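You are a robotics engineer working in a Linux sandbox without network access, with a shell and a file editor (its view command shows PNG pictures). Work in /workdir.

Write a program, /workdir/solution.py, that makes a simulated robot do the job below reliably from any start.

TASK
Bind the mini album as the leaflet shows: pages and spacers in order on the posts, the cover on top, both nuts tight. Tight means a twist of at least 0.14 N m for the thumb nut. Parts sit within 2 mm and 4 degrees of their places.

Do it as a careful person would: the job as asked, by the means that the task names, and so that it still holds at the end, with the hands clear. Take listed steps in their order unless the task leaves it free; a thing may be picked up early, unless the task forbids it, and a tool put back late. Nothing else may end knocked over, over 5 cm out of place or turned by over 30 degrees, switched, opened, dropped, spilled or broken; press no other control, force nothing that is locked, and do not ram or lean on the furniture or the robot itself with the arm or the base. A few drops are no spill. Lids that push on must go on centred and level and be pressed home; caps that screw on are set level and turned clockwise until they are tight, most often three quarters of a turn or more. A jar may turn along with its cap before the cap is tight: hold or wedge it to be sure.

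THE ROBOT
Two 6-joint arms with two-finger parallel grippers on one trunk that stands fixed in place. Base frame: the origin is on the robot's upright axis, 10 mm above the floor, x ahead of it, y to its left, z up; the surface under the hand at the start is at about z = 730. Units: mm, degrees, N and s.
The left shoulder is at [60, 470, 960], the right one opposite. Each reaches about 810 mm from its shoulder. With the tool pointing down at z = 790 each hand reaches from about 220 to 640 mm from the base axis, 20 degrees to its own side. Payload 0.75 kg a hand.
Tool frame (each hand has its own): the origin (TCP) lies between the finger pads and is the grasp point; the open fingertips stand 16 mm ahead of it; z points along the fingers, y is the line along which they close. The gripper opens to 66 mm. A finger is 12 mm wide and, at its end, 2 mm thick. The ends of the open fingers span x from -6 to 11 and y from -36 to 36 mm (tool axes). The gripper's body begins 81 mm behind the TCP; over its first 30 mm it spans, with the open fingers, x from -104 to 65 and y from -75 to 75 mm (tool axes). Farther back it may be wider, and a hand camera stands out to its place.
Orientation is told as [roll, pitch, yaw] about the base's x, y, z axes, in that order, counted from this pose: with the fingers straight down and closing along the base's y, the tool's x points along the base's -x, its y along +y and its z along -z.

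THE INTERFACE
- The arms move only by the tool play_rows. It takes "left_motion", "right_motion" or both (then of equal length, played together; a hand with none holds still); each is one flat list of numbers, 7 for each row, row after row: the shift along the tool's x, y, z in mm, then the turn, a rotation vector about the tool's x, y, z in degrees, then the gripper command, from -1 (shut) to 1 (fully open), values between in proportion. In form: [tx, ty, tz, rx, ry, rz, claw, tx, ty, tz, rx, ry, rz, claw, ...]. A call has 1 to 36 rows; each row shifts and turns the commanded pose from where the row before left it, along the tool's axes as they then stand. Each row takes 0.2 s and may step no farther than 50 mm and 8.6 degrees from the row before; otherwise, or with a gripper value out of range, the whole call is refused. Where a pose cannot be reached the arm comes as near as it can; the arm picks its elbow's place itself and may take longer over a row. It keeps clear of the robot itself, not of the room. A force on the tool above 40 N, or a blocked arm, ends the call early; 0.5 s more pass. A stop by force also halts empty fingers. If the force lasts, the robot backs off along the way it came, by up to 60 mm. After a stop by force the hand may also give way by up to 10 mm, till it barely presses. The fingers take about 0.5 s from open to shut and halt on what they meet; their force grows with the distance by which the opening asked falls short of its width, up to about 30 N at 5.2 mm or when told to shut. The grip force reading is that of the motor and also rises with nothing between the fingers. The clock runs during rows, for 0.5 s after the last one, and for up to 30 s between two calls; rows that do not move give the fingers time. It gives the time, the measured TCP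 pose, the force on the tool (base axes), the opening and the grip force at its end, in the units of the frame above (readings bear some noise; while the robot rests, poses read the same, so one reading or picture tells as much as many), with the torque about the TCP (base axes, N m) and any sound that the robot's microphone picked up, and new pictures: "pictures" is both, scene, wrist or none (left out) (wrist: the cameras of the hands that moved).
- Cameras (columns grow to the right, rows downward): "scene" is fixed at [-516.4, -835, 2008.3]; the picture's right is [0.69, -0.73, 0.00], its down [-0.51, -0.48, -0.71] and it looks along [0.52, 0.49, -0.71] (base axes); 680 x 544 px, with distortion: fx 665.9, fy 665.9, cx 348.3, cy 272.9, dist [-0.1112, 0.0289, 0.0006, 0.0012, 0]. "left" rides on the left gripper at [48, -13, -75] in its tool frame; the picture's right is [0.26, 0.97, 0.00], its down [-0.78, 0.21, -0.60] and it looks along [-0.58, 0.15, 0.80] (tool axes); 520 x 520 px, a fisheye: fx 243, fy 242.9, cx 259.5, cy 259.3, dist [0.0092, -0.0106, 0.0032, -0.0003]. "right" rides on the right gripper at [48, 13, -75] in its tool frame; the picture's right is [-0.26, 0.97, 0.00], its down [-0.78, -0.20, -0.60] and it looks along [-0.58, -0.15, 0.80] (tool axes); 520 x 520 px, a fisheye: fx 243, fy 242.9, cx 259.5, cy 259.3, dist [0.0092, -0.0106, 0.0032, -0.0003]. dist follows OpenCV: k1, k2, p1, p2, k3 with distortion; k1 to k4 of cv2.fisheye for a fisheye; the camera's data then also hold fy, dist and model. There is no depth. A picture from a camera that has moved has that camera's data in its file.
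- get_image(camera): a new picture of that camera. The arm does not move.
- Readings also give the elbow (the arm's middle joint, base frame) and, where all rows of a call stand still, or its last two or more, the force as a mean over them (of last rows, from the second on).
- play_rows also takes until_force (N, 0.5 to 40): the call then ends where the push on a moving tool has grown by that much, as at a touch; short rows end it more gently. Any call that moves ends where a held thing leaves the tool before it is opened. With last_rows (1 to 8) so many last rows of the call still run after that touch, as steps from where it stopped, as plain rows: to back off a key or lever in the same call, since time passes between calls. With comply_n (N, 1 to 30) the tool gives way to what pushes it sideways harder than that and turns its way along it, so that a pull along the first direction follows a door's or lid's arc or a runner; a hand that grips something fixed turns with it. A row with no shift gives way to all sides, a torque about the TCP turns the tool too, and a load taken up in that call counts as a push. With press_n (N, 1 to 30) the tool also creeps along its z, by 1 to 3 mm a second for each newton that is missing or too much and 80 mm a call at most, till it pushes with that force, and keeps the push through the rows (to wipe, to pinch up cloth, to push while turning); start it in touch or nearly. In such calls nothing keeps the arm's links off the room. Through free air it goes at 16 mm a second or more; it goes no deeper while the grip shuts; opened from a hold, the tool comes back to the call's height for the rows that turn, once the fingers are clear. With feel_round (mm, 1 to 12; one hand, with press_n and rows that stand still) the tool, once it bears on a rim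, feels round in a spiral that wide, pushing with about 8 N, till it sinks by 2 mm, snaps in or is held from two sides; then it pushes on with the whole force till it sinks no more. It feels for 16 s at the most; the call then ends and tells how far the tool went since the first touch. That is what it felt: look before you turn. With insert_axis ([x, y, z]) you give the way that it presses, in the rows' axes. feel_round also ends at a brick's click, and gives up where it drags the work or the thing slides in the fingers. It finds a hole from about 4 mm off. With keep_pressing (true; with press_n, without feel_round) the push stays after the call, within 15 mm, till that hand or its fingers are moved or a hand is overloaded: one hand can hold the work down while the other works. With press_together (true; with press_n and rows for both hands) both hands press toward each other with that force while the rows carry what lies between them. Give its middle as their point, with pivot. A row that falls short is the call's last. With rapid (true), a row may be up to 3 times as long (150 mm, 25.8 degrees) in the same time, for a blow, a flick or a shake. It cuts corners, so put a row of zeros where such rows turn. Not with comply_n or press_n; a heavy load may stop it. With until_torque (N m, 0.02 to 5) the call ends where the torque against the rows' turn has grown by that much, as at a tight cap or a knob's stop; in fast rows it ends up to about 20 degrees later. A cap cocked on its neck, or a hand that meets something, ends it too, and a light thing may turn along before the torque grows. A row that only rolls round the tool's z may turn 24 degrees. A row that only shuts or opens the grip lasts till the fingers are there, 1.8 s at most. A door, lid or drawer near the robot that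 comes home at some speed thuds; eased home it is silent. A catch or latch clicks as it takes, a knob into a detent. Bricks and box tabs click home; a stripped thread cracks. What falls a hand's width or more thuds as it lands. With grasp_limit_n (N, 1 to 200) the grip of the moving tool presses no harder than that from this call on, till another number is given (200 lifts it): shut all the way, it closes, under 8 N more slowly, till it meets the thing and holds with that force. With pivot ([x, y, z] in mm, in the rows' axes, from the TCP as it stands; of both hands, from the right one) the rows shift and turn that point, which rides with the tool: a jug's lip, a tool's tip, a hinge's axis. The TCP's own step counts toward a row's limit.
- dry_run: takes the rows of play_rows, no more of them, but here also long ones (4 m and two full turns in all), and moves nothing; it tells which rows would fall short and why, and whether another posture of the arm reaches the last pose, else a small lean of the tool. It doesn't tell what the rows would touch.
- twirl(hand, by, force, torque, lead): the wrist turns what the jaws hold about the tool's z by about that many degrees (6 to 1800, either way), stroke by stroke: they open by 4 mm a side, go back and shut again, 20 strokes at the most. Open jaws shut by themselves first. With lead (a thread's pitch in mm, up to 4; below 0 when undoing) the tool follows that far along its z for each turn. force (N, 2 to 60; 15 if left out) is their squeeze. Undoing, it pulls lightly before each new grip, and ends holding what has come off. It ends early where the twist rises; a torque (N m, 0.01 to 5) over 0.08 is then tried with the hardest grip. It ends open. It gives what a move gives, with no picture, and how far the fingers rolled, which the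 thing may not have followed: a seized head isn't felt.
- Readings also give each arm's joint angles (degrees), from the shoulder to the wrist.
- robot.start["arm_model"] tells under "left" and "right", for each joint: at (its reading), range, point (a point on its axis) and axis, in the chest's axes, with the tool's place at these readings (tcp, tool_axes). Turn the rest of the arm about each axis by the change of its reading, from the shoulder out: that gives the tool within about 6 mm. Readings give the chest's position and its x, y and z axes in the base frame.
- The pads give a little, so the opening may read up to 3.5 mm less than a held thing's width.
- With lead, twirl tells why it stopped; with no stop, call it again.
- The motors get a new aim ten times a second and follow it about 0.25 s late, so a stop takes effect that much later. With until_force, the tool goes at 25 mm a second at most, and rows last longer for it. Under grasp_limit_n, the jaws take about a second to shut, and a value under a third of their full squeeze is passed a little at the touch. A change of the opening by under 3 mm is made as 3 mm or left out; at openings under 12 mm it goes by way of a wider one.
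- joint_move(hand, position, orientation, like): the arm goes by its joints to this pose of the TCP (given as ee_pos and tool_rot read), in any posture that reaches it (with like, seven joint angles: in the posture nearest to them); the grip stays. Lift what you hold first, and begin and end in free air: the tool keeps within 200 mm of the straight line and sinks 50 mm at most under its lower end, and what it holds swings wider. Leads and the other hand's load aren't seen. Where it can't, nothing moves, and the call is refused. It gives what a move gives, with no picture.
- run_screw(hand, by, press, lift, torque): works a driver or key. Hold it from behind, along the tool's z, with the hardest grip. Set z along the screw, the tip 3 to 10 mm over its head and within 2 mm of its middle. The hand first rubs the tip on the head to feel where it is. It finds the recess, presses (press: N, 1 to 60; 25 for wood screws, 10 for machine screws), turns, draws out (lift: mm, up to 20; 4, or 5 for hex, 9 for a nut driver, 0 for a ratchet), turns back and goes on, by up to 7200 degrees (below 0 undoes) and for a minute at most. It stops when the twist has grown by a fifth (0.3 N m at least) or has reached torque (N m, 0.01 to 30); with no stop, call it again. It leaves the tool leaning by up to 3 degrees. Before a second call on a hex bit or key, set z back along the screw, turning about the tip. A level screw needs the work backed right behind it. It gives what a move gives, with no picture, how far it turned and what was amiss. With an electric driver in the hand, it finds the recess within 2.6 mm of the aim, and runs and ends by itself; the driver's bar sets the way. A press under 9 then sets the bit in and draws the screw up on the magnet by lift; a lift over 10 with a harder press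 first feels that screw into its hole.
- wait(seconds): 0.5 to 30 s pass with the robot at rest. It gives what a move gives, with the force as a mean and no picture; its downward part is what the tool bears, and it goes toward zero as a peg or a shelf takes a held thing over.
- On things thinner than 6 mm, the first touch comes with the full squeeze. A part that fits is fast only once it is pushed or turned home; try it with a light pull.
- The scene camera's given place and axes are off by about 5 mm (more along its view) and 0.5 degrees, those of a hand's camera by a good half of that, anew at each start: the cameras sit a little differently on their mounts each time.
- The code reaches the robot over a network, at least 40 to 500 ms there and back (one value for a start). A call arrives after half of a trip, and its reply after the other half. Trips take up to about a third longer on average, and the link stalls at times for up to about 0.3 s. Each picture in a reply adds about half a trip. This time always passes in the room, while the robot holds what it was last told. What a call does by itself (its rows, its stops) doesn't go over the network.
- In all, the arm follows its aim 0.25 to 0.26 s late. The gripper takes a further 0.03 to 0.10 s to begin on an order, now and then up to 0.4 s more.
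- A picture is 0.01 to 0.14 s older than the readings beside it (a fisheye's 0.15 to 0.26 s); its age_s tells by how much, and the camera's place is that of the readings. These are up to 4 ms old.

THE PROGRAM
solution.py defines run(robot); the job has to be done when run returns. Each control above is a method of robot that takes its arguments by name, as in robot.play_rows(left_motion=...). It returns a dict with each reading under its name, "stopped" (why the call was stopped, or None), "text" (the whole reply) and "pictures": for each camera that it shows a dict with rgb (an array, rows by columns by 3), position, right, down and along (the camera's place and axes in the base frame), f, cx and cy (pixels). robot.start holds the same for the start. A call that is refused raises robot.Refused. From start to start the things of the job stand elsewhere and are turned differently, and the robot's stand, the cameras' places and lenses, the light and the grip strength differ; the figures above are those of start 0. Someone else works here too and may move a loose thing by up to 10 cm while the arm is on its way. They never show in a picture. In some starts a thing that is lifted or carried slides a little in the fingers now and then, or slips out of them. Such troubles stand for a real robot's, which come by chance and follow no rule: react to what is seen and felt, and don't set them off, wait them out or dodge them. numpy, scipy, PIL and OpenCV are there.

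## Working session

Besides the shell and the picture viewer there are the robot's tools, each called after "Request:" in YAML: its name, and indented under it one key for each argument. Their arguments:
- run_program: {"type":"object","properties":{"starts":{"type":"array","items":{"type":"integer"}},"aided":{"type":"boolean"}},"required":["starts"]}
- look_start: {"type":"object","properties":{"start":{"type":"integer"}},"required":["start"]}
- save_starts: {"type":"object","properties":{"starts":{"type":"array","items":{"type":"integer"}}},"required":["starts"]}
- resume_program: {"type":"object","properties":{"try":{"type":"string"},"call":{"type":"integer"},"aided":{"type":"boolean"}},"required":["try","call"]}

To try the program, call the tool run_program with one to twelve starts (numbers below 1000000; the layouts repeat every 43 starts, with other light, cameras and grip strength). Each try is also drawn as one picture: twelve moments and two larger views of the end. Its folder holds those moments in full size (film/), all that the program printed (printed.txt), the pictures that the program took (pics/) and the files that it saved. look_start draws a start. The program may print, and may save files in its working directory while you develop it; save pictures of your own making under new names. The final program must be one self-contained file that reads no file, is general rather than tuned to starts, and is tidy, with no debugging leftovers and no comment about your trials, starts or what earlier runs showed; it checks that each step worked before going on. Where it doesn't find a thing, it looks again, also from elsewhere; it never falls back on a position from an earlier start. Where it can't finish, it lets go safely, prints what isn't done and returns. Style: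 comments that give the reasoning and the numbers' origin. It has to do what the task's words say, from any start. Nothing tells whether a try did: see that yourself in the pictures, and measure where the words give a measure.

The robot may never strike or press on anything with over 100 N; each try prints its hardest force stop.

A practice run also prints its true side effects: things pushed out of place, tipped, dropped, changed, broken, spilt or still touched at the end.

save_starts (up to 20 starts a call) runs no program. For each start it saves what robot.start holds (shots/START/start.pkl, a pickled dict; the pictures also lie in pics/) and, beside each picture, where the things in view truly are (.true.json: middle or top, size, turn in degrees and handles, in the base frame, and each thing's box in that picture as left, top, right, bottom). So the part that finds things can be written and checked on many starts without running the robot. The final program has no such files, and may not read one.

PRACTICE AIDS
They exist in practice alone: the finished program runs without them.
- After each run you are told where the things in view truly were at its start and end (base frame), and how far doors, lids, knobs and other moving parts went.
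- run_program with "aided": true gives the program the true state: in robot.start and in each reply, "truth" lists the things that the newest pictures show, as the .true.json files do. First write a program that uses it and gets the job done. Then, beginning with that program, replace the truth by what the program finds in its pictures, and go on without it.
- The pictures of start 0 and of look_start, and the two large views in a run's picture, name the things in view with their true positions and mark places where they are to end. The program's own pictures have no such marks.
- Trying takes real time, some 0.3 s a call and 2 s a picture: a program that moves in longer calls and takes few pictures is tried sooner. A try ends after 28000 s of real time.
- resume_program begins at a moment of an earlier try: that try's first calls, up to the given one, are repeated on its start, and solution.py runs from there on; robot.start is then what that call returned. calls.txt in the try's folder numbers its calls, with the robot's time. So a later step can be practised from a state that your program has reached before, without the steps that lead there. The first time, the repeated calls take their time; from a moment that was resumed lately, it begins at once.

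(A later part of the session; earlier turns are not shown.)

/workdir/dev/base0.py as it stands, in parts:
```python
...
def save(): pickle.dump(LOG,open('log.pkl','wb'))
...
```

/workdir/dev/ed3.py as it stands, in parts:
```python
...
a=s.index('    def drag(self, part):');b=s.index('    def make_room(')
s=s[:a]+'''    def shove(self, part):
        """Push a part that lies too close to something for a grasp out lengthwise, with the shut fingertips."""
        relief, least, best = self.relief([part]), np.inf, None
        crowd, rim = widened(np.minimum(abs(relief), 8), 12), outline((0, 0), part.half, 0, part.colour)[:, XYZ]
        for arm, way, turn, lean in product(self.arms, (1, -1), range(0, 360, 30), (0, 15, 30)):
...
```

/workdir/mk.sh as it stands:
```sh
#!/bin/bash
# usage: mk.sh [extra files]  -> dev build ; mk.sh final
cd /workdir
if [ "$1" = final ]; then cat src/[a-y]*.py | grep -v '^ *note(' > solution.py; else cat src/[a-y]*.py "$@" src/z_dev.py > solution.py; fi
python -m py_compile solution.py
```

Request:
run_program:
  starts: [86,88,91,94,97,99,103,105,108,111,113,115]

```text
start 86: the program ran to its end; ended at 784 s after 310 calls; force stops 0; side effects: none; picture: runs/069_start86/film.png
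truly, at the start (base frame, mm): album back cover middle [471.0, 84.0, 776.0], turned -96.0 degrees; album page middle [495.0, -125.0, 764.0], turned -96.0 degrees; spacer strip middle [374.0, 301.0, 762.0], turned -96.0 degrees; album page middle [450.0, 293.0, 764.0], turned -96.0 degrees; spacer strip middle [329.0, -106.0, 762.0], turned -96.0 degrees; album page middle [540.0, 283.0, 762.0], turned -96.0 degrees; album front cover middle [409.0, -115.0, 762.0], turned -96.0 degrees; thumb nut middle [291.0, 20.0, 759.0], turned 36.0 degrees; thumb nut middle [583.0, 51.0, 752.0], turned 86.0 degrees; album project board middle [411.0, 91.0, 752.0], turned -96.0 degrees
truly, at the end (base frame, mm): album page middle [261.0, 14.0, 758.0], turned -97.0 degrees; album page middle [261.0, 14.0, 765.0], turned -97.0 degrees; album page middle [261.0, 14.0, 769.0], turned -98.0 degrees; album front cover middle [265.0, 13.0, 772.0], turned -97.0 degrees; thumb nut middle [290.0, 65.0, 780.0], turned 11.0 degrees; thumb nut middle [276.0, -44.0, 780.0], turned 24.0 degrees; tree layer middle [472.0, -504.0, 802.0], turned -96.0 degrees; battery light bar middle [425.0, -499.0, 760.0], turned -96.0 degrees; scalloped mount middle [519.0, -510.0, 803.0], turned -96.0 degrees; grass layer middle [570.0, -515.0, 803.0], turned -96.0 degrees; sky layer middle [615.0, -520.0, 802.0], turned -96.0 degrees; album project board middle [411.0, 91.0, 752.0], turned -96.0 degrees; light box case middle [473.0, -711.0, 805.0], turned -96.0 degrees
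Trying again: the left arm was stopped (stopped in row 4 (left hand): the held thing left the tool).
Trying again: a nut is not where it was.
The album is bound and both nuts are tight.

start 88: the program ran to its end; ended at 541 s after 269 calls; force stops 0; side effects: none; picture: runs/069_start88/film.png
truly, at the start (base frame, mm): album back cover middle [484.0, -12.0, 774.0], turned -93.0 degrees; album page middle [521.0, -219.0, 762.0], turned -93.0 degrees; spacer strip middle [373.0, 199.0, 761.0], turned -93.0 degrees; album page middle [450.0, 195.0, 762.0], turned -93.0 degrees; spacer strip middle [354.0, -211.0, 761.0], turned -93.0 degrees; album page middle [540.0, 191.0, 761.0], turned -93.0 degrees; album front cover middle [434.0, -215.0, 761.0], turned -93.0 degrees; thumb nut middle [273.0, -202.0, 758.0], turned 172.0 degrees; thumb nut middle [323.0, 217.0, 758.0], turned -27.0 degrees; album project board middle [424.0, -9.0, 751.0], turned -93.0 degrees
truly, at the end (base frame, mm): album back cover middle [302.0, 0.0, 766.0], turned -97.0 degrees; album page middle [298.0, 1.0, 757.0], turned -97.0 degrees; spacer strip middle [320.0, -2.0, 764.0], turned -97.0 degrees; album page middle [298.0, 1.0, 763.0], turned -97.0 degrees; spacer strip middle [320.0, -2.0, 759.0], turned -97.0 degrees; album page middle [299.0, 1.0, 768.0], turned -97.0 degrees; album front cover middle [302.0, 0.0, 771.0], turned -97.0 degrees; thumb nut middle [313.0, -56.0, 779.0], turned -157.0 degrees; thumb nut middle [327.0, 53.0, 779.0], turned -61.0 degrees; battery light bar middle [482.0, -586.0, 759.0], turned -93.0 degrees; tree layer middle [529.0, -589.0, 801.0], turned -93.0 degrees; scalloped mount middle [576.0, -592.0,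 801.0], turned -93.0 degrees; grass layer middle [627.0, -595.0, 801.0], turned -93.0 degrees; sky layer middle [672.0, -597.0, 801.0], turned -93.0 degrees
Trying again: the right arm was stopped (stopped in row 7 (right hand): the held thing left the tool).
The album is bound and both nuts are tight.

start 91: the program ran to its end; ended at 711 s after 352 calls; force stops 0; side effects: none; picture: runs/069_start91/film.png
truly, at the start (base frame, mm): album back cover middle [465.0, -78.0, 774.0], turned -93.0 degrees; album page middle [502.0, -285.0, 761.0], turned -93.0 degrees; spacer strip middle [354.0, 132.0, 760.0], turned -93.0 degrees; album page middle [430.0, 129.0, 761.0], turned -93.0 degrees; spacer strip middle [336.0, -277.0, 760.0], turned -93.0 degrees; album page middle [520.0, 125.0, 760.0], turned -93.0 degrees; album front cover middle [416.0, -281.0, 760.0], turned -93.0 degrees; thumb nut middle [325.0, -49.0, 757.0], turned -64.0 degrees; thumb nut middle [606.0, 89.0, 748.0], turned 178.0 degrees; album project board middle [405.0, -75.0, 750.0], turned -93.0 degrees; album leaflet middle [723.0, -89.0, 874.0], turned -103.0 degrees
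truly, at the end (base frame, mm): album back cover middle [282.0, -1.0, 766.0], turned -98.0 degrees; album page middle [279.0, 0.0, 756.0], turned -99.0 degrees; spacer strip middle [301.0, -3.0, 764.0], turned -98.0 degrees; album page middle [279.0, 0.0, 762.0], turned -98.0 degrees; spacer strip middle [301.0, -3.0, 758.0], turned -99.0 degrees; album page middle [279.0, 0.0, 767.0], turned -99.0 degrees; album front cover middle [283.0, -1.0, 770.0], turned -99.0 degrees; thumb nut middle [292.0, -58.0, 778.0], turned -35.0 degrees; thumb nut middle [308.0, 51.0, 778.0], turned -159.0 degrees; battery light bar middle [446.0, -668.0, 758.0], turned -94.0 degrees; tree layer middle [493.0, -671.0, 800.0], turned -94.0 degrees; album project board middle [405.0, -75.0, 750.0], turned -93.0 degrees; scalloped mount middle [541.0, -674.0, 800.0], turned -94.0 degrees; grass layer middle [592.0, -677.0, 800.0], turned -94.0 degrees
The album is bound and both nuts are tight.

start 94: the program ran to its end; ended at 736 s after 363 calls; force stops 0; side effects: none; picture: runs/069_start94/film.png
truly, at the start (base frame, mm): album back cover middle [450.0, 30.0, 773.0], turned -98.0 degrees; album page middle [466.0, -180.0, 761.0], turned -98.0 degrees; spacer strip middle [361.0, 250.0, 759.0], turned -98.0 degrees; album page middle [437.0, 239.0, 761.0], turned -98.0 degrees; spacer strip middle [301.0, -155.0, 759.0], turned -98.0 degrees; album page middle [526.0, 226.0, 759.0], turned -98.0 degrees; album front cover middle [380.0, -167.0, 759.0], turned -98.0 degrees; thumb nut middle [276.0, 20.0, 756.0], turned 69.0 degrees; thumb nut middle [582.0, 52.0, 747.0], turned -79.0 degrees; album project board middle [390.0, 39.0, 749.0],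 turned -98.0 degrees
truly, at the end (base frame, mm): album page middle [257.0, 37.0, 755.0], turned -104.0 degrees; album page middle [257.0, 37.0, 762.0], turned -104.0 degrees; album page middle [257.0, 37.0, 766.0], turned -104.0 degrees; album front cover middle [260.0, 37.0, 769.0], turned -104.0 degrees; thumb nut middle [291.0, 86.0, 777.0], turned 8.0 degrees; thumb nut middle [265.0, -21.0, 777.0], turned -98.0 degrees; tree layer middle [456.0, -548.0, 799.0], turned -97.0 degrees; battery light bar middle [410.0, -542.0, 757.0], turned -97.0 degrees; scalloped mount middle [503.0, -554.0, 800.0], turned -97.0 degrees; grass layer middle [554.0, -561.0, 800.0], turned -97.0 degrees; sky layer middle [599.0, -567.0, 799.0], turned -97.0 degrees; album project board middle [390.0, 39.0, 749.0], turned -98.0 degrees; light box case middle [454.0, -755.0, 802.0], turned -97.0 degrees
Trying again: the thumb nut is not where it was.
Trying again: a nut is not where it was.
The album is bound and both nuts are tight.

start 97: the program ran to its end; ended at 830 s after 403 calls; force stops 0; side effects: none; picture: runs/069_start97/film.png
truly, at the start (base frame, mm): album back cover middle [282.0, 180.0, 770.0], turned 116.0 degrees; album page middle [559.0, -2.0, 766.0], turned -76.0 degrees; spacer strip middle [299.0, 356.0, 765.0], turned -76.0 degrees; album page middle [373.0, 374.0, 766.0], turned -76.0 degrees; spacer strip middle [397.0, -42.0, 765.0], turned -76.0 degrees; album page middle [460.0, 396.0, 765.0], turned -76.0 degrees; album front cover middle [475.0, -23.0, 765.0], turned -76.0 degrees; thumb nut middle [564.0, 319.0, 753.0], turned 94.0 degrees; thumb nut middle [315.0, -49.0, 762.0], turned 50.0 degrees; album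 project board middle [406.0, 171.0, 755.0], turned -76.0 degrees
truly, at the end (base frame, mm): album back cover middle [321.0, -16.0, 770.0], turned -80.0 degrees; album page middle [318.0, -17.0, 761.0], turned -81.0 degrees; spacer strip middle [339.0, -13.0, 769.0], turned -80.0 degrees; album page middle [318.0, -17.0, 767.0], turned -80.0 degrees; spacer strip middle [339.0, -13.0, 763.0], turned -80.0 degrees; album page middle [318.0, -17.0, 772.0], turned -81.0 degrees; album front cover middle [322.0, -17.0, 775.0], turned -80.0 degrees; thumb nut middle [330.0, 41.0, 783.0], turned 39.0 degrees; thumb nut middle [348.0, -67.0, 783.0], turned 78.0 degrees; album project board middle [406.0, 171.0, 755.0], turned -76.0 degrees; battery light bar middle [623.0, -378.0, 763.0], turned -76.0 degrees; tree layer middle [669.0, -366.0, 805.0], turned -76.0 degrees; scalloped mount middle [715.0, -355.0, 805.0], turned -76.0 degrees
The album is bound and both nuts are tight.

start 99: the program ran to its end; ended at 1170 s after 527 calls; force stops 0; side effects: none; picture: runs/069_start99/film.png
truly, at the start (base frame, mm): album back cover middle [513.0, -50.0, 772.0], turned -82.0 degrees; album page middle [587.0, -247.0, 760.0], turned -82.0 degrees; spacer strip middle [367.0, 137.0, 758.0], turned -82.0 degrees; album page middle [442.0, 147.0, 760.0], turned -82.0 degrees; spacer strip middle [422.0, -269.0, 758.0], turned -82.0 degrees; album page middle [532.0, 160.0, 758.0], turned -82.0 degrees; album front cover middle [501.0, -258.0, 758.0], turned -82.0 degrees; thumb nut middle [324.0, -147.0, 755.0], turned 135.0 degrees; thumb nut middle [669.0, -148.0, 746.0], turned 143.0 degrees; album project board middle [454.0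, -58.0, 748.0], turned -82.0 degrees
truly, at the end (base frame, mm): album back cover middle [324.0, -16.0, 764.0], turned -83.0 degrees; album page middle [320.0, -17.0, 755.0], turned -83.0 degrees; spacer strip middle [341.0, -14.0, 762.0], turned 97.0 degrees; album page middle [320.0, -16.0, 761.0], turned -83.0 degrees; spacer strip middle [342.0, -14.0, 756.0], turned -83.0 degrees; album page middle [320.0, -17.0, 765.0], turned -83.0 degrees; album front cover middle [324.0, -17.0, 768.0], turned -83.0 degrees; thumb nut middle [335.0, 41.0, 776.0], turned 103.0 degrees; thumb nut middle [348.0, -69.0, 776.0], turned 148.0 degrees; battery light bar middle [620.0, -624.0, 757.0], turned -82.0 degrees; tree layer middle [666.0, -618.0, 799.0], turned -82.0 degrees; album project board middle [454.0, -58.0, 748.0], turned -82.0 degrees; scalloped mount middle [714.0, -611.0, 799.0], turned -82.0 degrees
Trying again: the second spacer did not go onto its place.
Trying again: the second spacer did not go onto its place.
Trying again: the thumb nut is not where it was.
Trying again: a nut is not where it was.
The album is bound and both nuts are tight.

start 103: the program ran to its end; ended at 788 s after 378 calls; force stops 0; side effects: none; picture: runs/069_start103/film.png
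truly, at the start (base frame, mm): album back cover middle [398.0, 97.0, 772.0], turned 68.0 degrees; album page middle [548.0, -343.0, 768.0], turned -101.0 degrees; spacer strip middle [460.0, 91.0, 766.0], turned -101.0 degrees; album page middle [535.0, 77.0, 768.0], turned -101.0 degrees; spacer strip middle [384.0, -312.0, 766.0], turned -101.0 degrees; album page middle [624.0, 60.0, 766.0], turned -101.0 degrees; album front cover middle [463.0, -327.0, 766.0], turned -101.0 degrees; thumb nut middle [608.0, -328.0, 764.0], turned 54.0 degrees; thumb nut middle [334.0, -253.0, 764.0], turned 100.0 degrees; album project board middle [481.0, -122.0, 756.0], turned -101.0 degrees
truly, at the end (base frame, mm): album back cover middle [369.0, 1.0, 772.0], turned -104.0 degrees; album page middle [366.0, 1.0, 763.0], turned -104.0 degrees; album page middle [366.0, 1.0, 769.0], turned -104.0 degrees; album page middle [366.0, 1.0, 773.0], turned -104.0 degrees; album front cover middle [369.0, 0.0, 776.0], turned -104.0 degrees; thumb nut middle [399.0, 50.0, 784.0], turned 63.0 degrees; thumb nut middle [373.0, -57.0, 784.0], turned 147.0 degrees; album project board middle [481.0, -122.0, 756.0], turned -101.0 degrees; battery light bar middle [460.0, -712.0, 765.0], turned -99.0 degrees; tree layer middle [506.0, -719.0, 807.0], turned -99.0 degrees; scalloped mount middle [554.0, -727.0, 807.0], turned -99.0 degrees
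The album is bound and both nuts are tight.

start 105: the program ran to its end; ended at 614 s after 304 calls; force stops 0; side effects: none; picture: runs/069_start105/film.png
truly, at the start (base frame, mm): album back cover middle [280.0, 12.0, 766.0], turned 86.0 degrees; album page middle [503.0, -102.0, 762.0], turned -92.0 degrees; spacer strip middle [349.0, 313.0, 760.0], turned -92.0 degrees; album page middle [425.0, 311.0, 762.0], turned -92.0 degrees; spacer strip middle [337.0, -97.0, 760.0], turned -92.0 degrees; album page middle [515.0, 308.0, 760.0], turned -92.0 degrees; album front cover middle [416.0, -99.0, 760.0], turned -92.0 degrees; thumb nut middle [297.0, 178.0, 757.0], turned -91.0 degrees; thumb nut middle [603.0, 105.0, 748.0], turned 121.0 degrees; album project board middle [403.0, 106.0, 750.0], turned -92.0 degrees; album leaflet middle [748.0, 31.0, 874.0], turned -89.0 degrees
truly, at the end (base frame, mm): album back cover middle [268.0, 7.0, 766.0], turned -97.0 degrees; album page middle [264.0, 7.0, 756.0], turned -97.0 degrees; album page middle [264.0, 8.0, 763.0], turned -97.0 degrees; album page middle [264.0, 8.0, 767.0], turned -97.0 degrees; album front cover middle [268.0, 7.0, 770.0], turned -97.0 degrees; thumb nut middle [293.0, 59.0, 778.0], turned -124.0 degrees; thumb nut middle [279.0, -50.0, 778.0], turned 93.0 degrees; tree layer middle [502.0, -469.0, 800.0], turned -92.0 degrees; battery light bar middle [456.0, -468.0, 758.0], turned -92.0 degrees; scalloped mount middle [550.0, -471.0, 801.0], turned -92.0 degrees; grass layer middle [601.0, -473.0, 801.0], turned -92.0 degrees; sky layer middle [646.0, -474.0, 800.0], turned -92.0 degrees; album project board middle [403.0, 106.0, 750.0],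 turned -92.0 degrees; light box case middle [520.0, -675.0, 803.0], turned -92.0 degrees
The album is bound and both nuts are tight.

start 108: the program ran to its end; ended at 722 s after 328 calls; force stops 0; side effects: none; picture: runs/069_start108/film.png
truly, at the start (base frame, mm): album back cover middle [336.0, 73.0, 762.0], turned -110.0 degrees; album page middle [527.0, -154.0, 758.0], turned -105.0 degrees; spacer strip middle [469.0, 284.0, 756.0], turned -105.0 degrees; album page middle [543.0, 265.0, 758.0], turned -105.0 degrees; spacer strip middle [366.0, -112.0, 756.0], turned -105.0 degrees; album page middle [630.0, 242.0, 756.0], turned -105.0 degrees; album front cover middle [443.0, -133.0, 756.0], turned -105.0 degrees; thumb nut middle [444.0, -26.0, 753.0], turned 77.0 degrees; thumb nut middle [695.0, 217.0, 747.0], turned -154.0 degrees; album project board middle [475.0, 71.0, 746.0], turned -105.0 degrees
truly, at the end (base frame, mm): album back cover middle [312.0, -7.0, 762.0], turned -107.0 degrees; album page middle [309.0, -6.0, 753.0], turned -107.0 degrees; spacer strip middle [330.0, -12.0, 760.0], turned -107.0 degrees; album page middle [309.0, -6.0, 759.0], turned -107.0 degrees; spacer strip middle [330.0, -13.0, 754.0], turned -107.0 degrees; album page middle [309.0, -7.0, 763.0], turned -107.0 degrees; album front cover middle [312.0, -7.0, 766.0], turned -108.0 degrees; thumb nut middle [313.0, -65.0, 774.0], turned 164.0 degrees; thumb nut middle [345.0, 40.0, 774.0], turned 103.0 degrees; tree layer middle [462.0, -521.0, 797.0], turned -104.0 degrees; battery light bar middle [416.0, -509.0, 755.0], turned -104.0 degrees; scalloped mount middle [508.0, -532.0, 797.0], turned -104.0 degrees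; grass layer middle [558.0, -544.0, 797.0], turned -104.0 degrees; sky layer middle [601.0, -555.0, 797.0], turned -104.0 degrees; light box case middle [436.0, -725.0, 800.0], turned -104.0 degrees; album project board middle [476.0, 71.0, 746.0], turned -105.0 degrees
The album is bound and both nuts are tight.

start 111: the program ran to its end; ended at 911 s after 462 calls; force stops 0; side effects: none; picture: runs/069_start111/film.png
truly, at the start (base frame, mm): album back cover middle [478.0, 155.0, 773.0], turned -81.0 degrees; album page middle [556.0, -40.0, 761.0], turned -81.0 degrees; spacer strip middle [328.0, 339.0, 759.0], turned -81.0 degrees; album page middle [403.0, 351.0, 761.0], turned -81.0 degrees; spacer strip middle [392.0, -66.0, 759.0], turned -81.0 degrees; album page middle [492.0, 365.0, 759.0], turned -81.0 degrees; album front cover middle [471.0, -54.0, 759.0], turned -81.0 degrees; thumb nut middle [343.0, 49.0, 756.0], turned 52.0 degrees; thumb nut middle [311.0, 98.0, 756.0], turned -113.0 degrees; album project board middle [419.0, 145.0, 749.0], turned -81.0 degrees
truly, at the end (base frame, mm): album back cover middle [310.0, -17.0, 765.0], turned -90.0 degrees; album page middle [306.0, -18.0, 755.0], turned -90.0 degrees; spacer strip middle [328.0, -17.0, 763.0], turned -90.0 degrees; album page middle [306.0, -17.0, 762.0], turned -90.0 degrees; spacer strip middle [328.0, -17.0, 757.0], turned -90.0 degrees; album page middle [307.0, -17.0, 766.0], turned -90.0 degrees; album front cover middle [310.0, -18.0, 769.0], turned -90.0 degrees; thumb nut middle [329.0, -72.0, 777.0], turned 121.0 degrees; thumb nut middle [328.0, 38.0, 777.0], turned -129.0 degrees; battery light bar middle [565.0, -422.0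, 757.0], turned -79.0 degrees; tree layer middle [611.0, -413.0, 799.0], turned -79.0 degrees; album project board middle [419.0, 146.0, 749.0], turned -81.0 degrees; scalloped mount middle [658.0, -405.0, 800.0], turned -79.0 degrees; grass layer middle [708.0, -395.0, 800.0], turned -79.0 degrees; light box case middle [672.0, -611.0, 802.0], turned -79.0 degrees; sky layer middle [752.0, -387.0, 799.0], turned -79.0 degrees
Trying again: the first spacer is not where it was.
Trying again: the thumb nut is not where it was.
Trying again: a nut is not where it was.
The album is bound and both nuts are tight.

start 113: the program ran to its end; ended at 692 s after 340 calls; force stops 0; side effects: none; picture: runs/069_start113/film.png
truly, at the start (base frame, mm): album back cover middle [340.0, 195.0, 754.0], turned -90.0 degrees; album page middle [548.0, -239.0, 750.0], turned -95.0 degrees; spacer strip middle [419.0, 184.0, 749.0], turned -95.0 degrees; album page middle [495.0, 177.0, 750.0], turned -95.0 degrees; spacer strip middle [382.0, -224.0, 749.0], turned -95.0 degrees; album page middle [585.0, 169.0, 749.0], turned -95.0 degrees; album front cover middle [462.0, -231.0, 749.0], turned -95.0 degrees; thumb nut middle [375.0, 61.0, 746.0], turned 142.0 degrees; thumb nut middle [606.0, -226.0, 746.0], turned 172.0 degrees; album project board middle [460.0, -25.0, 739.0], turned -95.0 degrees
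truly, at the end (base frame, mm): album back cover middle [337.0, 6.0, 754.0], turned -106.0 degrees; album page middle [333.0, 7.0, 745.0], turned -107.0 degrees; album page middle [334.0, 8.0, 751.0], turned -106.0 degrees; album page middle [334.0, 7.0, 756.0], turned -106.0 degrees; album front cover middle [337.0, 6.0, 759.0], turned -106.0 degrees; thumb nut middle [369.0, 54.0, 767.0], turned 109.0 degrees; thumb nut middle [338.0, -51.0, 767.0], turned -84.0 degrees; battery light bar middle [518.0, -615.0, 747.0], turned -93.0 degrees; tree layer middle [564.0, -618.0, 789.0], turned -93.0 degrees; scalloped mount middle [612.0, -620.0, 789.0], turned -93.0 degrees; grass layer middle [663.0, -623.0, 789.0], turned -93.0 degrees; album project board middle [461.0, -25.0, 739.0], turned -95.0 degrees
Trying again: the back cover is out of reach.
Trying again: the first spacer is not seen in the fingers.
Trying again: the first spacer is not seen in the fingers.
The album is bound and both nuts are tight.

start 115: the program ran to its end; ended at 762 s after 348 calls; force stops 0; side effects: none; picture: runs/069_start115/film.png
truly, at the start (base frame, mm): album back cover middle [473.0, -1.0, 780.0], turned -104.0 degrees; album page middle [470.0, -211.0, 767.0], turned -104.0 degrees; spacer strip middle [406.0, 227.0, 766.0], turned -104.0 degrees; album page middle [480.0, 208.0, 767.0], turned -104.0 degrees; spacer strip middle [308.0, -172.0, 766.0], turned -104.0 degrees; album page middle [567.0, 187.0, 766.0], turned -104.0 degrees; album front cover middle [386.0, -191.0, 766.0], turned -104.0 degrees; thumb nut middle [291.0, -81.0, 763.0], turned 3.0 degrees; thumb nut middle [293.0, 56.0, 763.0], turned -67.0 degrees; album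 project board middle [415.0, 13.0, 756.0], turned -104.0 degrees; album leaflet middle [705.0, -132.0, 880.0], turned -97.0 degrees; tree layer middle [414.0, -576.0, 806.0], turned -102.0 degrees
truly, at the end (base frame, mm): album back cover middle [299.0, 25.0, 772.0], turned -111.0 degrees; album page middle [295.0, 26.0, 762.0], turned -111.0 degrees; album page middle [295.0, 26.0, 769.0], turned -111.0 degrees; spacer strip middle [316.0, 18.0, 764.0], turned -111.0 degrees; album page middle [296.0, 26.0, 773.0], turned -111.0 degrees; album front cover middle [298.0, 25.0, 776.0], turned -111.0 degrees; thumb nut middle [296.0, -33.0, 784.0], turned 4.0 degrees; thumb nut middle [335.0, 70.0, 784.0], turned -87.0 degrees; tree layer middle [414.0, -576.0, 806.0], turned -102.0 degrees; scalloped mount middle [461.0, -586.0, 806.0], turned -102.0 degrees; battery light bar middle [368.0, -567.0, 764.0], turned -102.0 degrees; grass layer middle [511.0, -597.0, 806.0], turned -102.0 degrees; sky layer middle [555.0, -607.0, 806.0], turned -102.0 degrees; light box case middle [395.0, -782.0, 809.0], turned -102.0 degrees; album project board middle [415.0, 13.0, 756.0], turned -104.0 degrees
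The album is bound and both nuts are tight.
```

```bash
cd /workdir && grep -n "did not go onto\|symmetr\|end for end\|rot_z(180)\|half turn\|half a turn" solution.py; ls runs/069_start99/pics | grep png | tr '\n' ' ' | sed 's/_right.png/r/g; s/_left.png/l/g'; echo; awk '/def thread/,/def fetch_nut/' solution.py | head -210
```

```text
1949:        raise Trouble(f"the {arm.held.name} did not go onto its place")
2002:            arm.in_hand = arm.in_hand @ rot_z(180)
000l 000r 000_scene.png 002l 005r 007r 008r 011r 014r 018r 019r 021r 023r 026r 028r 033r 043r 044r 046r 047r 049r 050r 053r 056r 060r 061r 063r 065r 068r 069r 074r 080r 083l 084l 091l 093l 095l 099l 113l 115r 122r 125l 126l 129l 132l 133l 143l 146l 147l 154l 157l 158l 164l 167l 168l 173l 175l 176l 186l 191l 192l 194r 197l 198l 200l 202l 203l 215l 217l 218l 229l 231l 232l 243l 245l 246l 255l 257l 258l 264l 269l 270l 272r 275l 276l 281l 283l 286l 287l 289l 291l 293l 294l 306l 308l 309l 319l 321l 322l 327l 333l 336r 341r 342r 344l 345l 346l 350l 352l 353l 364l 366l 368l 371l 374l 376r 382r 383r 384r 391r 393r 394r 399r 402r 403r 408r 409r 415r 416r 421r 422r 423r 424r 425r 427r 429r 430r 431r 432r 434r 435r 436r 437r 438r 440r 442r 444r 447r 449l 450l 451l 452l 453l 457l 460l 461l 465l 467r 473l 478l 482l 485l 488l 491l 494l 499l 514l 518r 519r 520r 521r 522r 524r 526r 528r 533r 535l 541r 544r 549r 553r 556r 559r 562r 566r 578r 582r 583r 
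    def thread(self, arm, seat, holes, aside, entry):
        """Get the held thing's holes onto the posts, by more than `entry` mm.

        A layer hides the posts when over them, so they are measured from `aside`.  The holes catch
        from 1 mm off, which is about the arm's scatter; dithering under a light push does the rest.
        """
        def tip(height):
            return self.back.pose @ levelled(seat, POST_TOP + height) @ inv(arm.in_hand)

        def heights():
            return apply(inv(self.back.pose) @ arm.tip @ arm.in_hand, holes)[:, 2] - POST_TOP

        taken, taken_at = arm.in_hand, arm.taken_at
        for _ in range(5):
            for height in (24, 50):
                arm.travel(arm.drawn_in(pose(*self.back.pose[:3, :3] @ aside) @ tip(height)), picture=True)
                if self.locate_album(self.look(arm)):
                    break
            else:
                raise Trouble("the album is not where it was")
            arm.taken_at = taken_at
            arm.move(tip(22), tip(13), step=20, picture=True)
            self.look(arm)
            if arm.held in self.nuts:
                if abs(arm.in_hand - taken)[0, 3] > 1.5:       # then it may be askew, too
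                    raise Trouble("the nut slid in the fingers")
                arm.taken_at = tip(-NUT_ENTRY)                 # once caught it would lift the album, so it stays here
            arm.move(tip(3), step=5)
            arm.settle(tip(2), 1.5, 2, apply(arm.in_hand, holes), above=4)
            self.work_down(arm, heights().mean() + 3.7)
            self.look(arm)
            if heights().max() < -entry:
                self.set_album(pose(*(arm.held.pose - self.back.pose @ seat)[:3, 3]) @ self.back.pose)
                return
            arm.move(raised(arm.tip, 10 - heights().min()), step=6)
        arm.taken_at = taken_at
        raise Trouble(f"the {arm.held.name} did not go onto its place")

    def seat_for(self, part):
        return pose(0, HOLE_Y - part.hole_y, THICK * self.parts.index(part))

    def on_posts(self, part):
        holes = apply(inv(self.back.pose) @ part.pose, part.holes)
        return (norm((holes - self.back.holes)[:, :2], axis=1).max() < 8
                and self.seat_for(part)[2, 3] - 2 < holes[:, 2].max() < POST_TOP - 1)

    def look_under(self, part, view):
        """A layer that lies over the album may be on the posts and have dragged it along."""
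        seat = self.seat_for(part)
        under = levelled(part.pose @ inv(seat), self.back.pose[2, 3])
        now, before = (fit_posts(view, view.mat @ back, seat[2, 3] + THICK).share for back in (under, self.back.pose))
        if part.pose[2, 3] > (under @ seat)[2, 3] - 1.5 and now > max(0.4, before + 0.1):
            self.set_album(under)

    def add_layer(self, part):
        """Put a layer on the posts and see that it lies flat on the one before.

        Where their thread ends the posts have a ledge, 1.5 mm above the front cover's seat, on
        which a layer may hang.  A picture gives its height to about 0.5 mm.
        """
        seat = self.seat_for(part)
        if not self.on_posts(part):
            self.bring_layer(part, seat)
        for allowed in (0.9, 1.0, 1.1, 1.3, 2.2):
            miss = inv(self.back.pose @ seat) @ part.pose
            if not self.on_posts(part):
                break
            self.set_album(part.pose @ inv(seat))
            if apply(miss, part.holes)[:, 2].max() < allowed and miss[2, 3] < allowed + 0.5:
                self.seats[part] = seat
                self.set_album(self.back.pose)
                return
            self.press_layer(part, seat)
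        raise Trouble(f"the {part.name} does not sit on the posts")

    def bring_layer(self, part, seat):
        for _ in range(5):
            ways = (0,) if part.hole_y else (0, 180)            # a spacer fits both ways round
            goals = [(0, self.back.pose @ levelled(seat, POST_TOP + 8) @ rot_z(way)) for way in ways]
            lies_well = tilt_of(part.pose) < 4 and not self.covers_album(part)
            plan = lies_well and self.plan(part, edge_grasps(part), lambda *_: goals)
            if plan:
                break
            self.relay(part)
        else:
            raise Trouble(f"the {part.name} is out of reach")
        arm, grasp, goal = plan
        self.pick(arm, part, grasp)
        if goal is not goals[0][1]:
            arm.in_hand = arm.in_hand @ rot_z(180)
        self.thread(arm, seat, part.holes, (-30 * arm.side, 20 + part.width, 0), 2.0)
        lowest = np.vstack([apply(part.pose, part.bodies[0]), apply(arm.tip, hand_points(arm.gap))])[:, 2].min()
        self.work_down(arm, lowest - (self.back.pose @ seat)[2, 3] - 1.5)
        self.set_album(arm.tip @ arm.in_hand @ inv(seat))
        self.release(arm, 7 if part.width < 20 else 10)         # beside a spacer, a photo is in the way
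        self.measure_layer(arm, part, seat)

    def measure_layer(self, arm, part, seat):
        """Find how a layer lies that has just been let go."""
        part.pose, view = self.back.pose @ seat, self.look(arm)
        fit = Fit(view, view.mat @ part.pose, part.shape, (3, 3, 3, 3, 3, 3))
        if fit.share > 0.75:
            part.pose = inv(view.mat) @ fit.seen
        else:
            self.search(part, [view])

    def press_layer(self, part, seat):
        """Push a layer that hangs on the posts down, with the shut fingertips between its holes."""
        spot = apply(part.pose, (0, part.hole_y, THICK))
        arm = min(self.arms, key=lambda a: a.stretch(spot))
        tip = pose(*spot) @ rot_z(yaw_of(self.back.pose) + 90 - 90 * arm.side) @ pose(-PAD_X)
        arm.other.park()
        arm.grip(0, 0)
        arm.travel(raised(tip, 25), picture=True)
        self.look(arm)
        arm.move(raised(tip, 3), step=6)
        self.work_down(arm, arm.tip[2, 3] - (self.back.pose @ seat)[2, 3] - THICK - 0.8)
        arm.move(raised(arm.tip, 20), step=10)
        self.release(arm, 60)
        self.measure_layer(arm, part, seat)

    # ---- the nuts

    def nut_on(self, arm):
        """The nut on the post at this arm's end, if there is one."""
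        return next((nut for nut in self.nuts_on if self.seats[nut][0, 3] * arm.side < 0), None)

    def gather_nuts(self):
        """Bring in the nuts that lie far out, the nearer one first, while there are spacers to rake with."""
        for _ in range(8):
            far = [nut for nut in self.nuts if self.stretch(nut.middle) > FAR_STRETCH]
            if not far:
                return
            nut = min(far, key=lambda n: self.stretch(n.middle))
            self.examine(nut)
            arm = self.arms[nut is max(self.nuts, key=lambda n: n.middle[0])]
            self.shift(nut, self.handy_places(arm, [nut], margin=30))

    def fetch_nut(self, arm):
```

View /workdir/runs/069_start99/film.png

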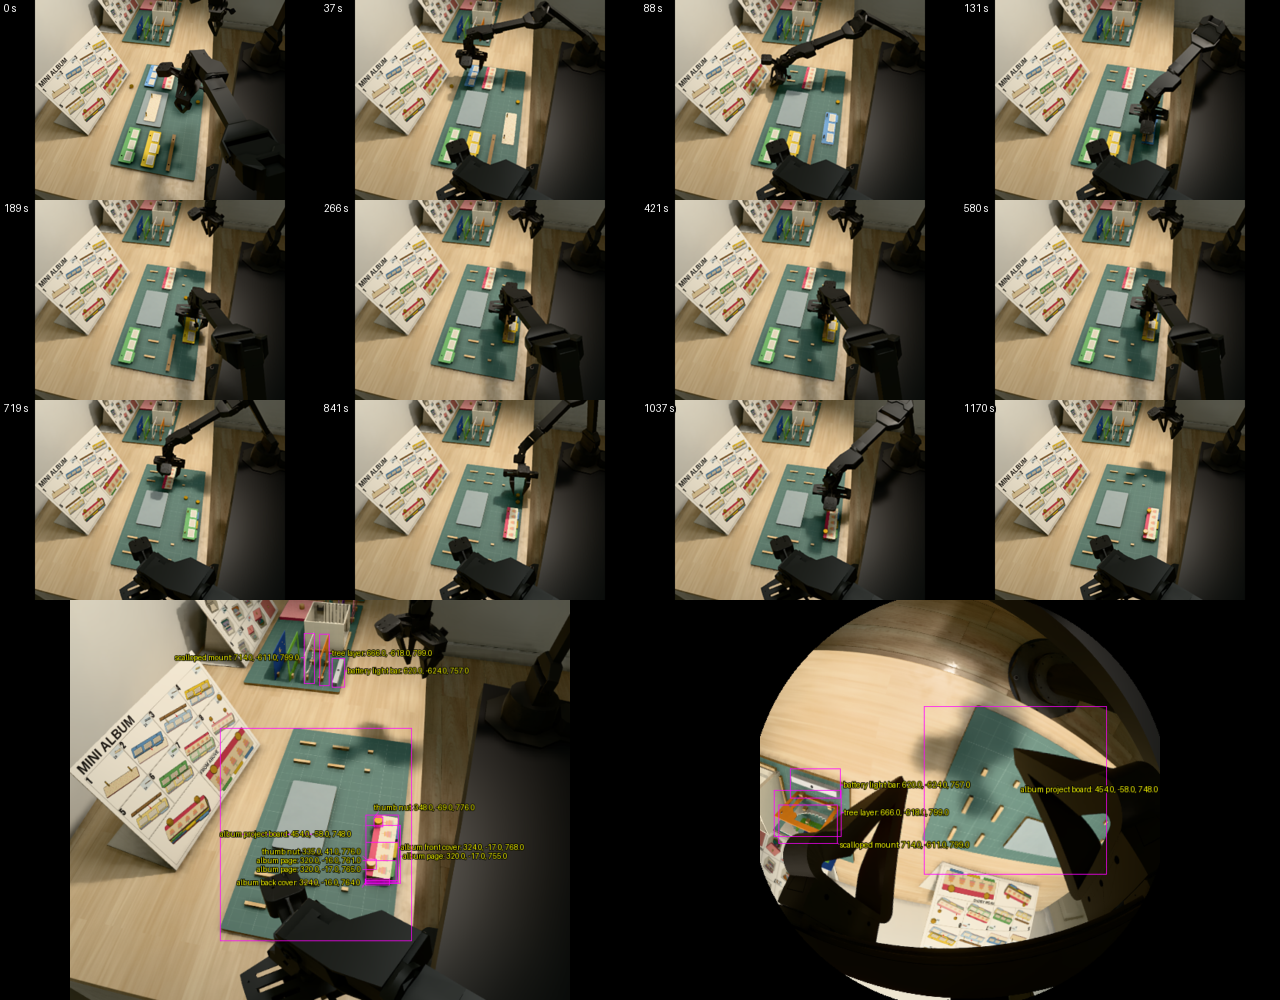

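```bash
cd /workdir && python3 -c "
from PIL import Image, ImageDraw
ns=[122,125,126,129,132,133,143,146,147,154,157,158,164,167,168,173,175,176,186,198]
import glob
im=Image.new('RGB',(5*390,4*390))
for i,n in enumerate(ns):
    f=glob.glob('runs/069_start99/pics/%03d_*.png'%n)[0]
    p=Image.open(f).convert('RGB').resize((390,390)); ImageDraw.Draw(p).text((4,4),f.split('/')[-1],fill='yellow')
    im.paste(p,(390*(i%5),390*(i//5)))
im.save('dev/a.png')"
```

```text
(no output)
```

View /workdir/dev/a.png

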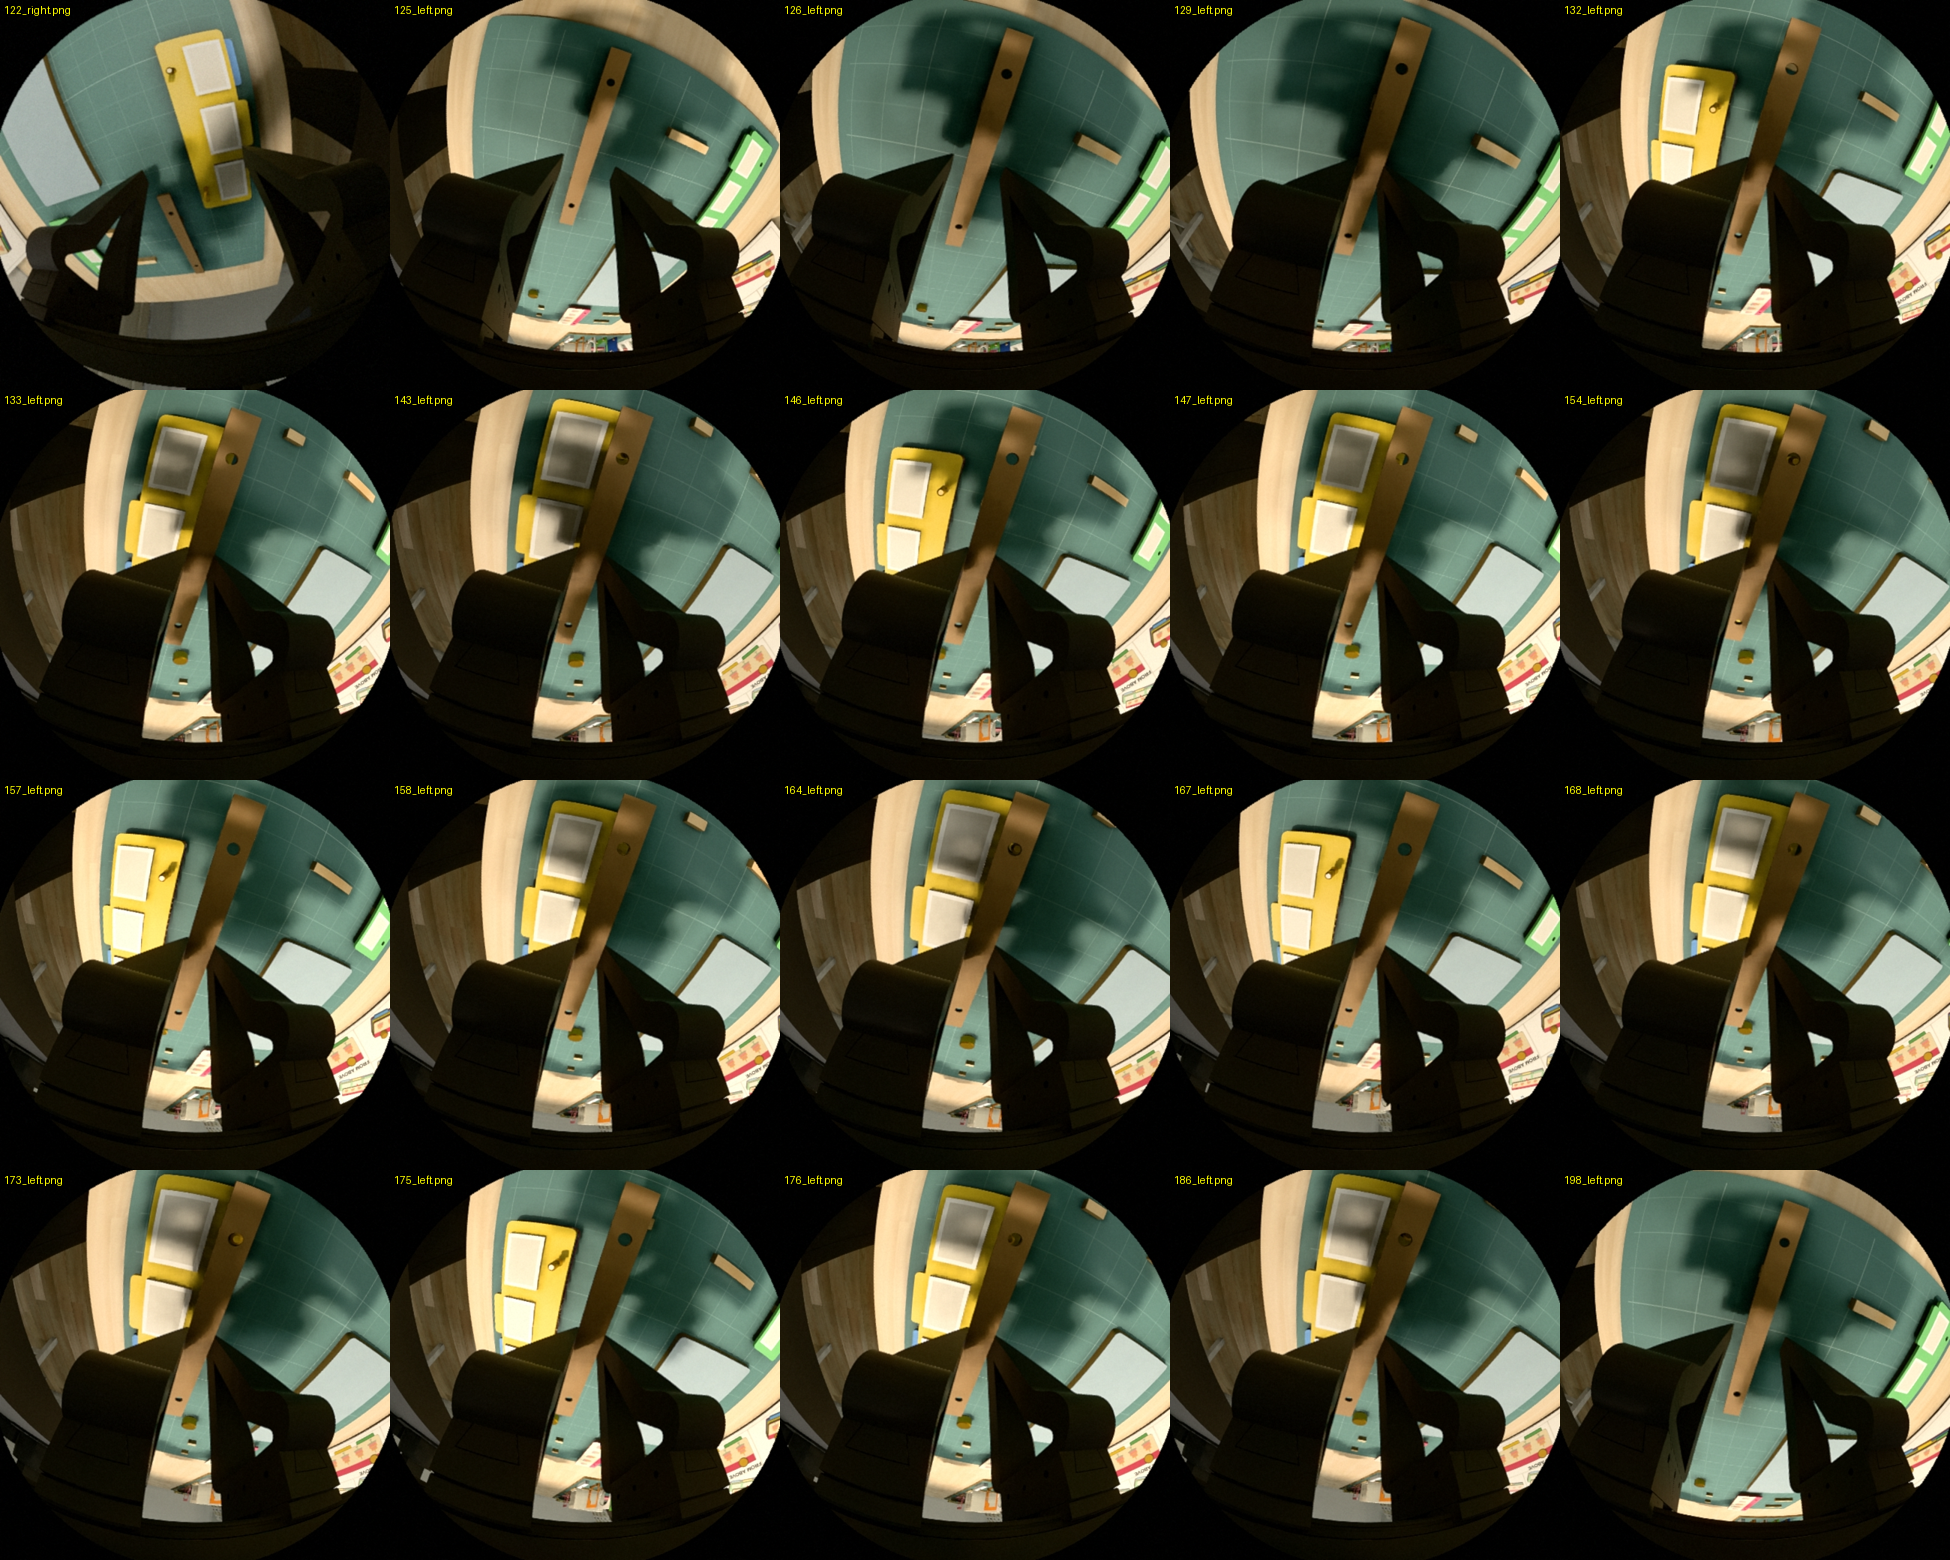

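```bash
cd /workdir && ./mk.sh && awk '/    def plan\(/,/    def pick/' solution.py | head -60; awk '/    def locate_album/,/    def search/' solution.py | head -70; awk '/^def fit_posts/,/^class|^def [a-eg-z]/' solution.py | head -40; awk '/    def work_down/,/    def thread/' solution.py | head -40
```

```text
    def plan(self, thing, grasps, goals, arms=None, without=()):
        """The best (arm, grasp, goal) to take a thing somewhere, or None.

        goals(arm, grasp) gives pairs of a cost and a pose of the thing, the cheapest first.
        """
        relief, ground = self.relief([thing, *without]), self.relief(self.parts + self.nuts)
        picks = [(g.cost + self.whim() + self.effort(arm, tip, relief, g.gap, g.width, g.strain), arm, g)
                 for g in grasps for tip in [g.at(thing.pose, relief)] for arm in arms or self.arms]
        least, best = np.inf, None
        for cost, arm, grasp in sorted(picks, key=lambda pick: pick[0]):
            for extra, goal in goals(arm, grasp) if cost < least else ():
                if cost + extra >= least:
                    break
                total = cost + extra + self.effort(arm, grasp.at(goal, ground, DROP), relief, grasp.gap, grasp.width)
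                if total < least:
                    least, best = total, (arm, grasp, goal)
        note('  plan', thing.name, least, best and (best[0].hand, to_six(thing.pose @ best[1].tip), to_six(best[2])))
        return best

    def pick(self, arm, thing, grasp):
        def plan(without):
            places = {arm: self.handy_places(arm, [part, *without], part.half + [0, 5], (4, 10)) for arm in self.arms}
            return self.plan(part, grasps, lambda arm, _: places[arm], without=without)

        grasps = tab_grasps(part) + [grasp for x in (0, -42, 42, -60, 60) for grasp in edge_grasps(part, x)]
        direct = plan([])
        roomy = direct or plan(self.nuts)
        if direct:
            self.carry(part, direct)
        elif roomy:
            self.make_room(part, roomy[2][:3, 3])
        else:
            self.shove(part)

    def shove(self, part):
        """Push a part that lies too close to something for a grasp out lengthwise, with the shut fingertips."""
        relief, least, best = self.relief([part]), np.inf, None
        crowd, rim = widened(np.minimum(abs(relief), 8), 12), outline((0, 0), part.half, 0, part.colour)[:, XYZ]
        for arm, way, turn, lean in product(self.arms, (1, -1), range(0, 360, 30), (0, 15, 30)):
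            first, last = (levelled(part.pose @ pose(way * x), -MAT_THICK) @ rot_z(turn) @ rot_y(-lean)
                           @ pose(-CORNER_X if lean else -PAD_X) for x in (-95, -35))
            first, last = (raised(tip, -headroom(relief, tip, 0, 3)) for tip in (first, last))
            end = apply(part.pose, (-way * LENGTH / 2, 0, 0))
            if max(first[2, 3], last[2, 3]) + CORNER_X * first[2, 0] < end[2] + 1:
                cost = (self.effort(arm, first, relief) + self.effort(arm, last, relief) + lean / 2 + self.whim()
                        + 10 * height_at(crowd, apply(part.pose @ pose(way * 45), rim)).mean())
                if cost < least:
                    least, best = cost, (arm, first, last)
        if not best:
            raise Trouble(f"the {part.name} is out of reach")
        arm, first, last = best
        note('  shove', least, arm.hand, to_six(first), to_six(last))
        arm.other.park()
        arm.grip(0, 0)
        arm.travel(raised(first, 25), picture=True)
        self.look(arm)
        arm.move(raised(first, -1.5), raised(last, -1.5), step=4, free=False)
        note('  slid', to_six(arm.tip))
        arm.move(raised(arm.tip, 30), step=10)
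        self.release(arm, 60)
    def locate_album(self, view, anywhere=False):
        """Whether the album is seen.  Its top layer has play, so the posts have the last word."""
        top = self.layers[-1]
        seat, guess = self.seats[top], view.mat @ top.pose
        hidden = [apply(inv(seat) @ self.seats[nut], nut.bodies[0]) for nut in self.nuts_on]
        if top is not self.back:
            hidden += top.plugs
        for spread in [(4, 4, 0, 0, 0, 3), (7, 7, 1.5, 1.5, 1, 6)] + [None] * anywhere:
            if not spread:
                loose = [part for part in self.parts if part not in self.seats]
                guess = find_part(view, top, loose, lambda place: [levelled(place, top.pose[2, 3])]).seen
            fit = fit_part(view.masked(guess, hidden), top, guess, spread or (2, 2, 1, 1, 1, 1))
            if fit.share > 0.6 and fit.least > 0.4 and fit.count > 20:
                break
        else:
            note('  album not seen', fit.share, fit.least, fit.count)
            return False
        seen = fit.seen @ inv(seat)
        if not self.nuts_on:
            seen = fit_posts(view, seen, seat[2, 3] + THICK).seen
        note('  album', fit.share, fit.least, to_six(inv(view.mat @ self.back.pose) @ seen))
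        found = inv(view.mat) @ seen

        def rise(back):
            return abs(apply(found - back, self.back.bodies[0])[:, 2]).max()

        ways = ways_to_lie(self.relief(self.parts + self.nuts), self.back, found) if anywhere else [self.back.pose]
        if min(map(rise, ways)) > 4:
            return False
        self.back.pose = min(ways, key=rise)
        self.set_album(found)
        return True

    def search_album(self):
def fit_posts(view, guess, foot):
    """The fit of the posts above the height `foot`, from a good guess of the back cover's pose."""
    return Fit(view, guess, post_outlines(inv(guess)[:3, 3], foot), (0.3, 0.3, 0.01, 0.01, 0.01, 0.25),
               np.array([0, HOLE_Y, 0]), (2.5, 2, 1.5))


def behind(view, points, z):
    def work_down(self, arm, depth):
        """Sink the hand by `depth`, dithering wherever it sticks.  Returns whether it got there.

        The arm gives 0.5 N for each mm that it is held back.  At some 8 N a page is levered out of
        the fingers, so the aim never runs more than 7 mm ahead.
        """
        aim = arm.tip[2, 3]
        goal, sizes = aim - depth, [0.7, 0.9, 1.2, 1.5]
        while arm.tip[2, 3] > goal:
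            lower = max(arm.tip[2, 3] - 7, min(goal - 1.5, aim - 2))
            if lower < aim - 1.5:
                arm.sink(aim - lower)
                aim = lower
            elif sizes:
                arm.dither(sizes.pop(0))
            else:
                return False
            note('   down', len(sizes), aim - goal, arm.tip[2, 3] - goal)
        return True

    def thread(self, arm, seat, holes, aside, entry):
```

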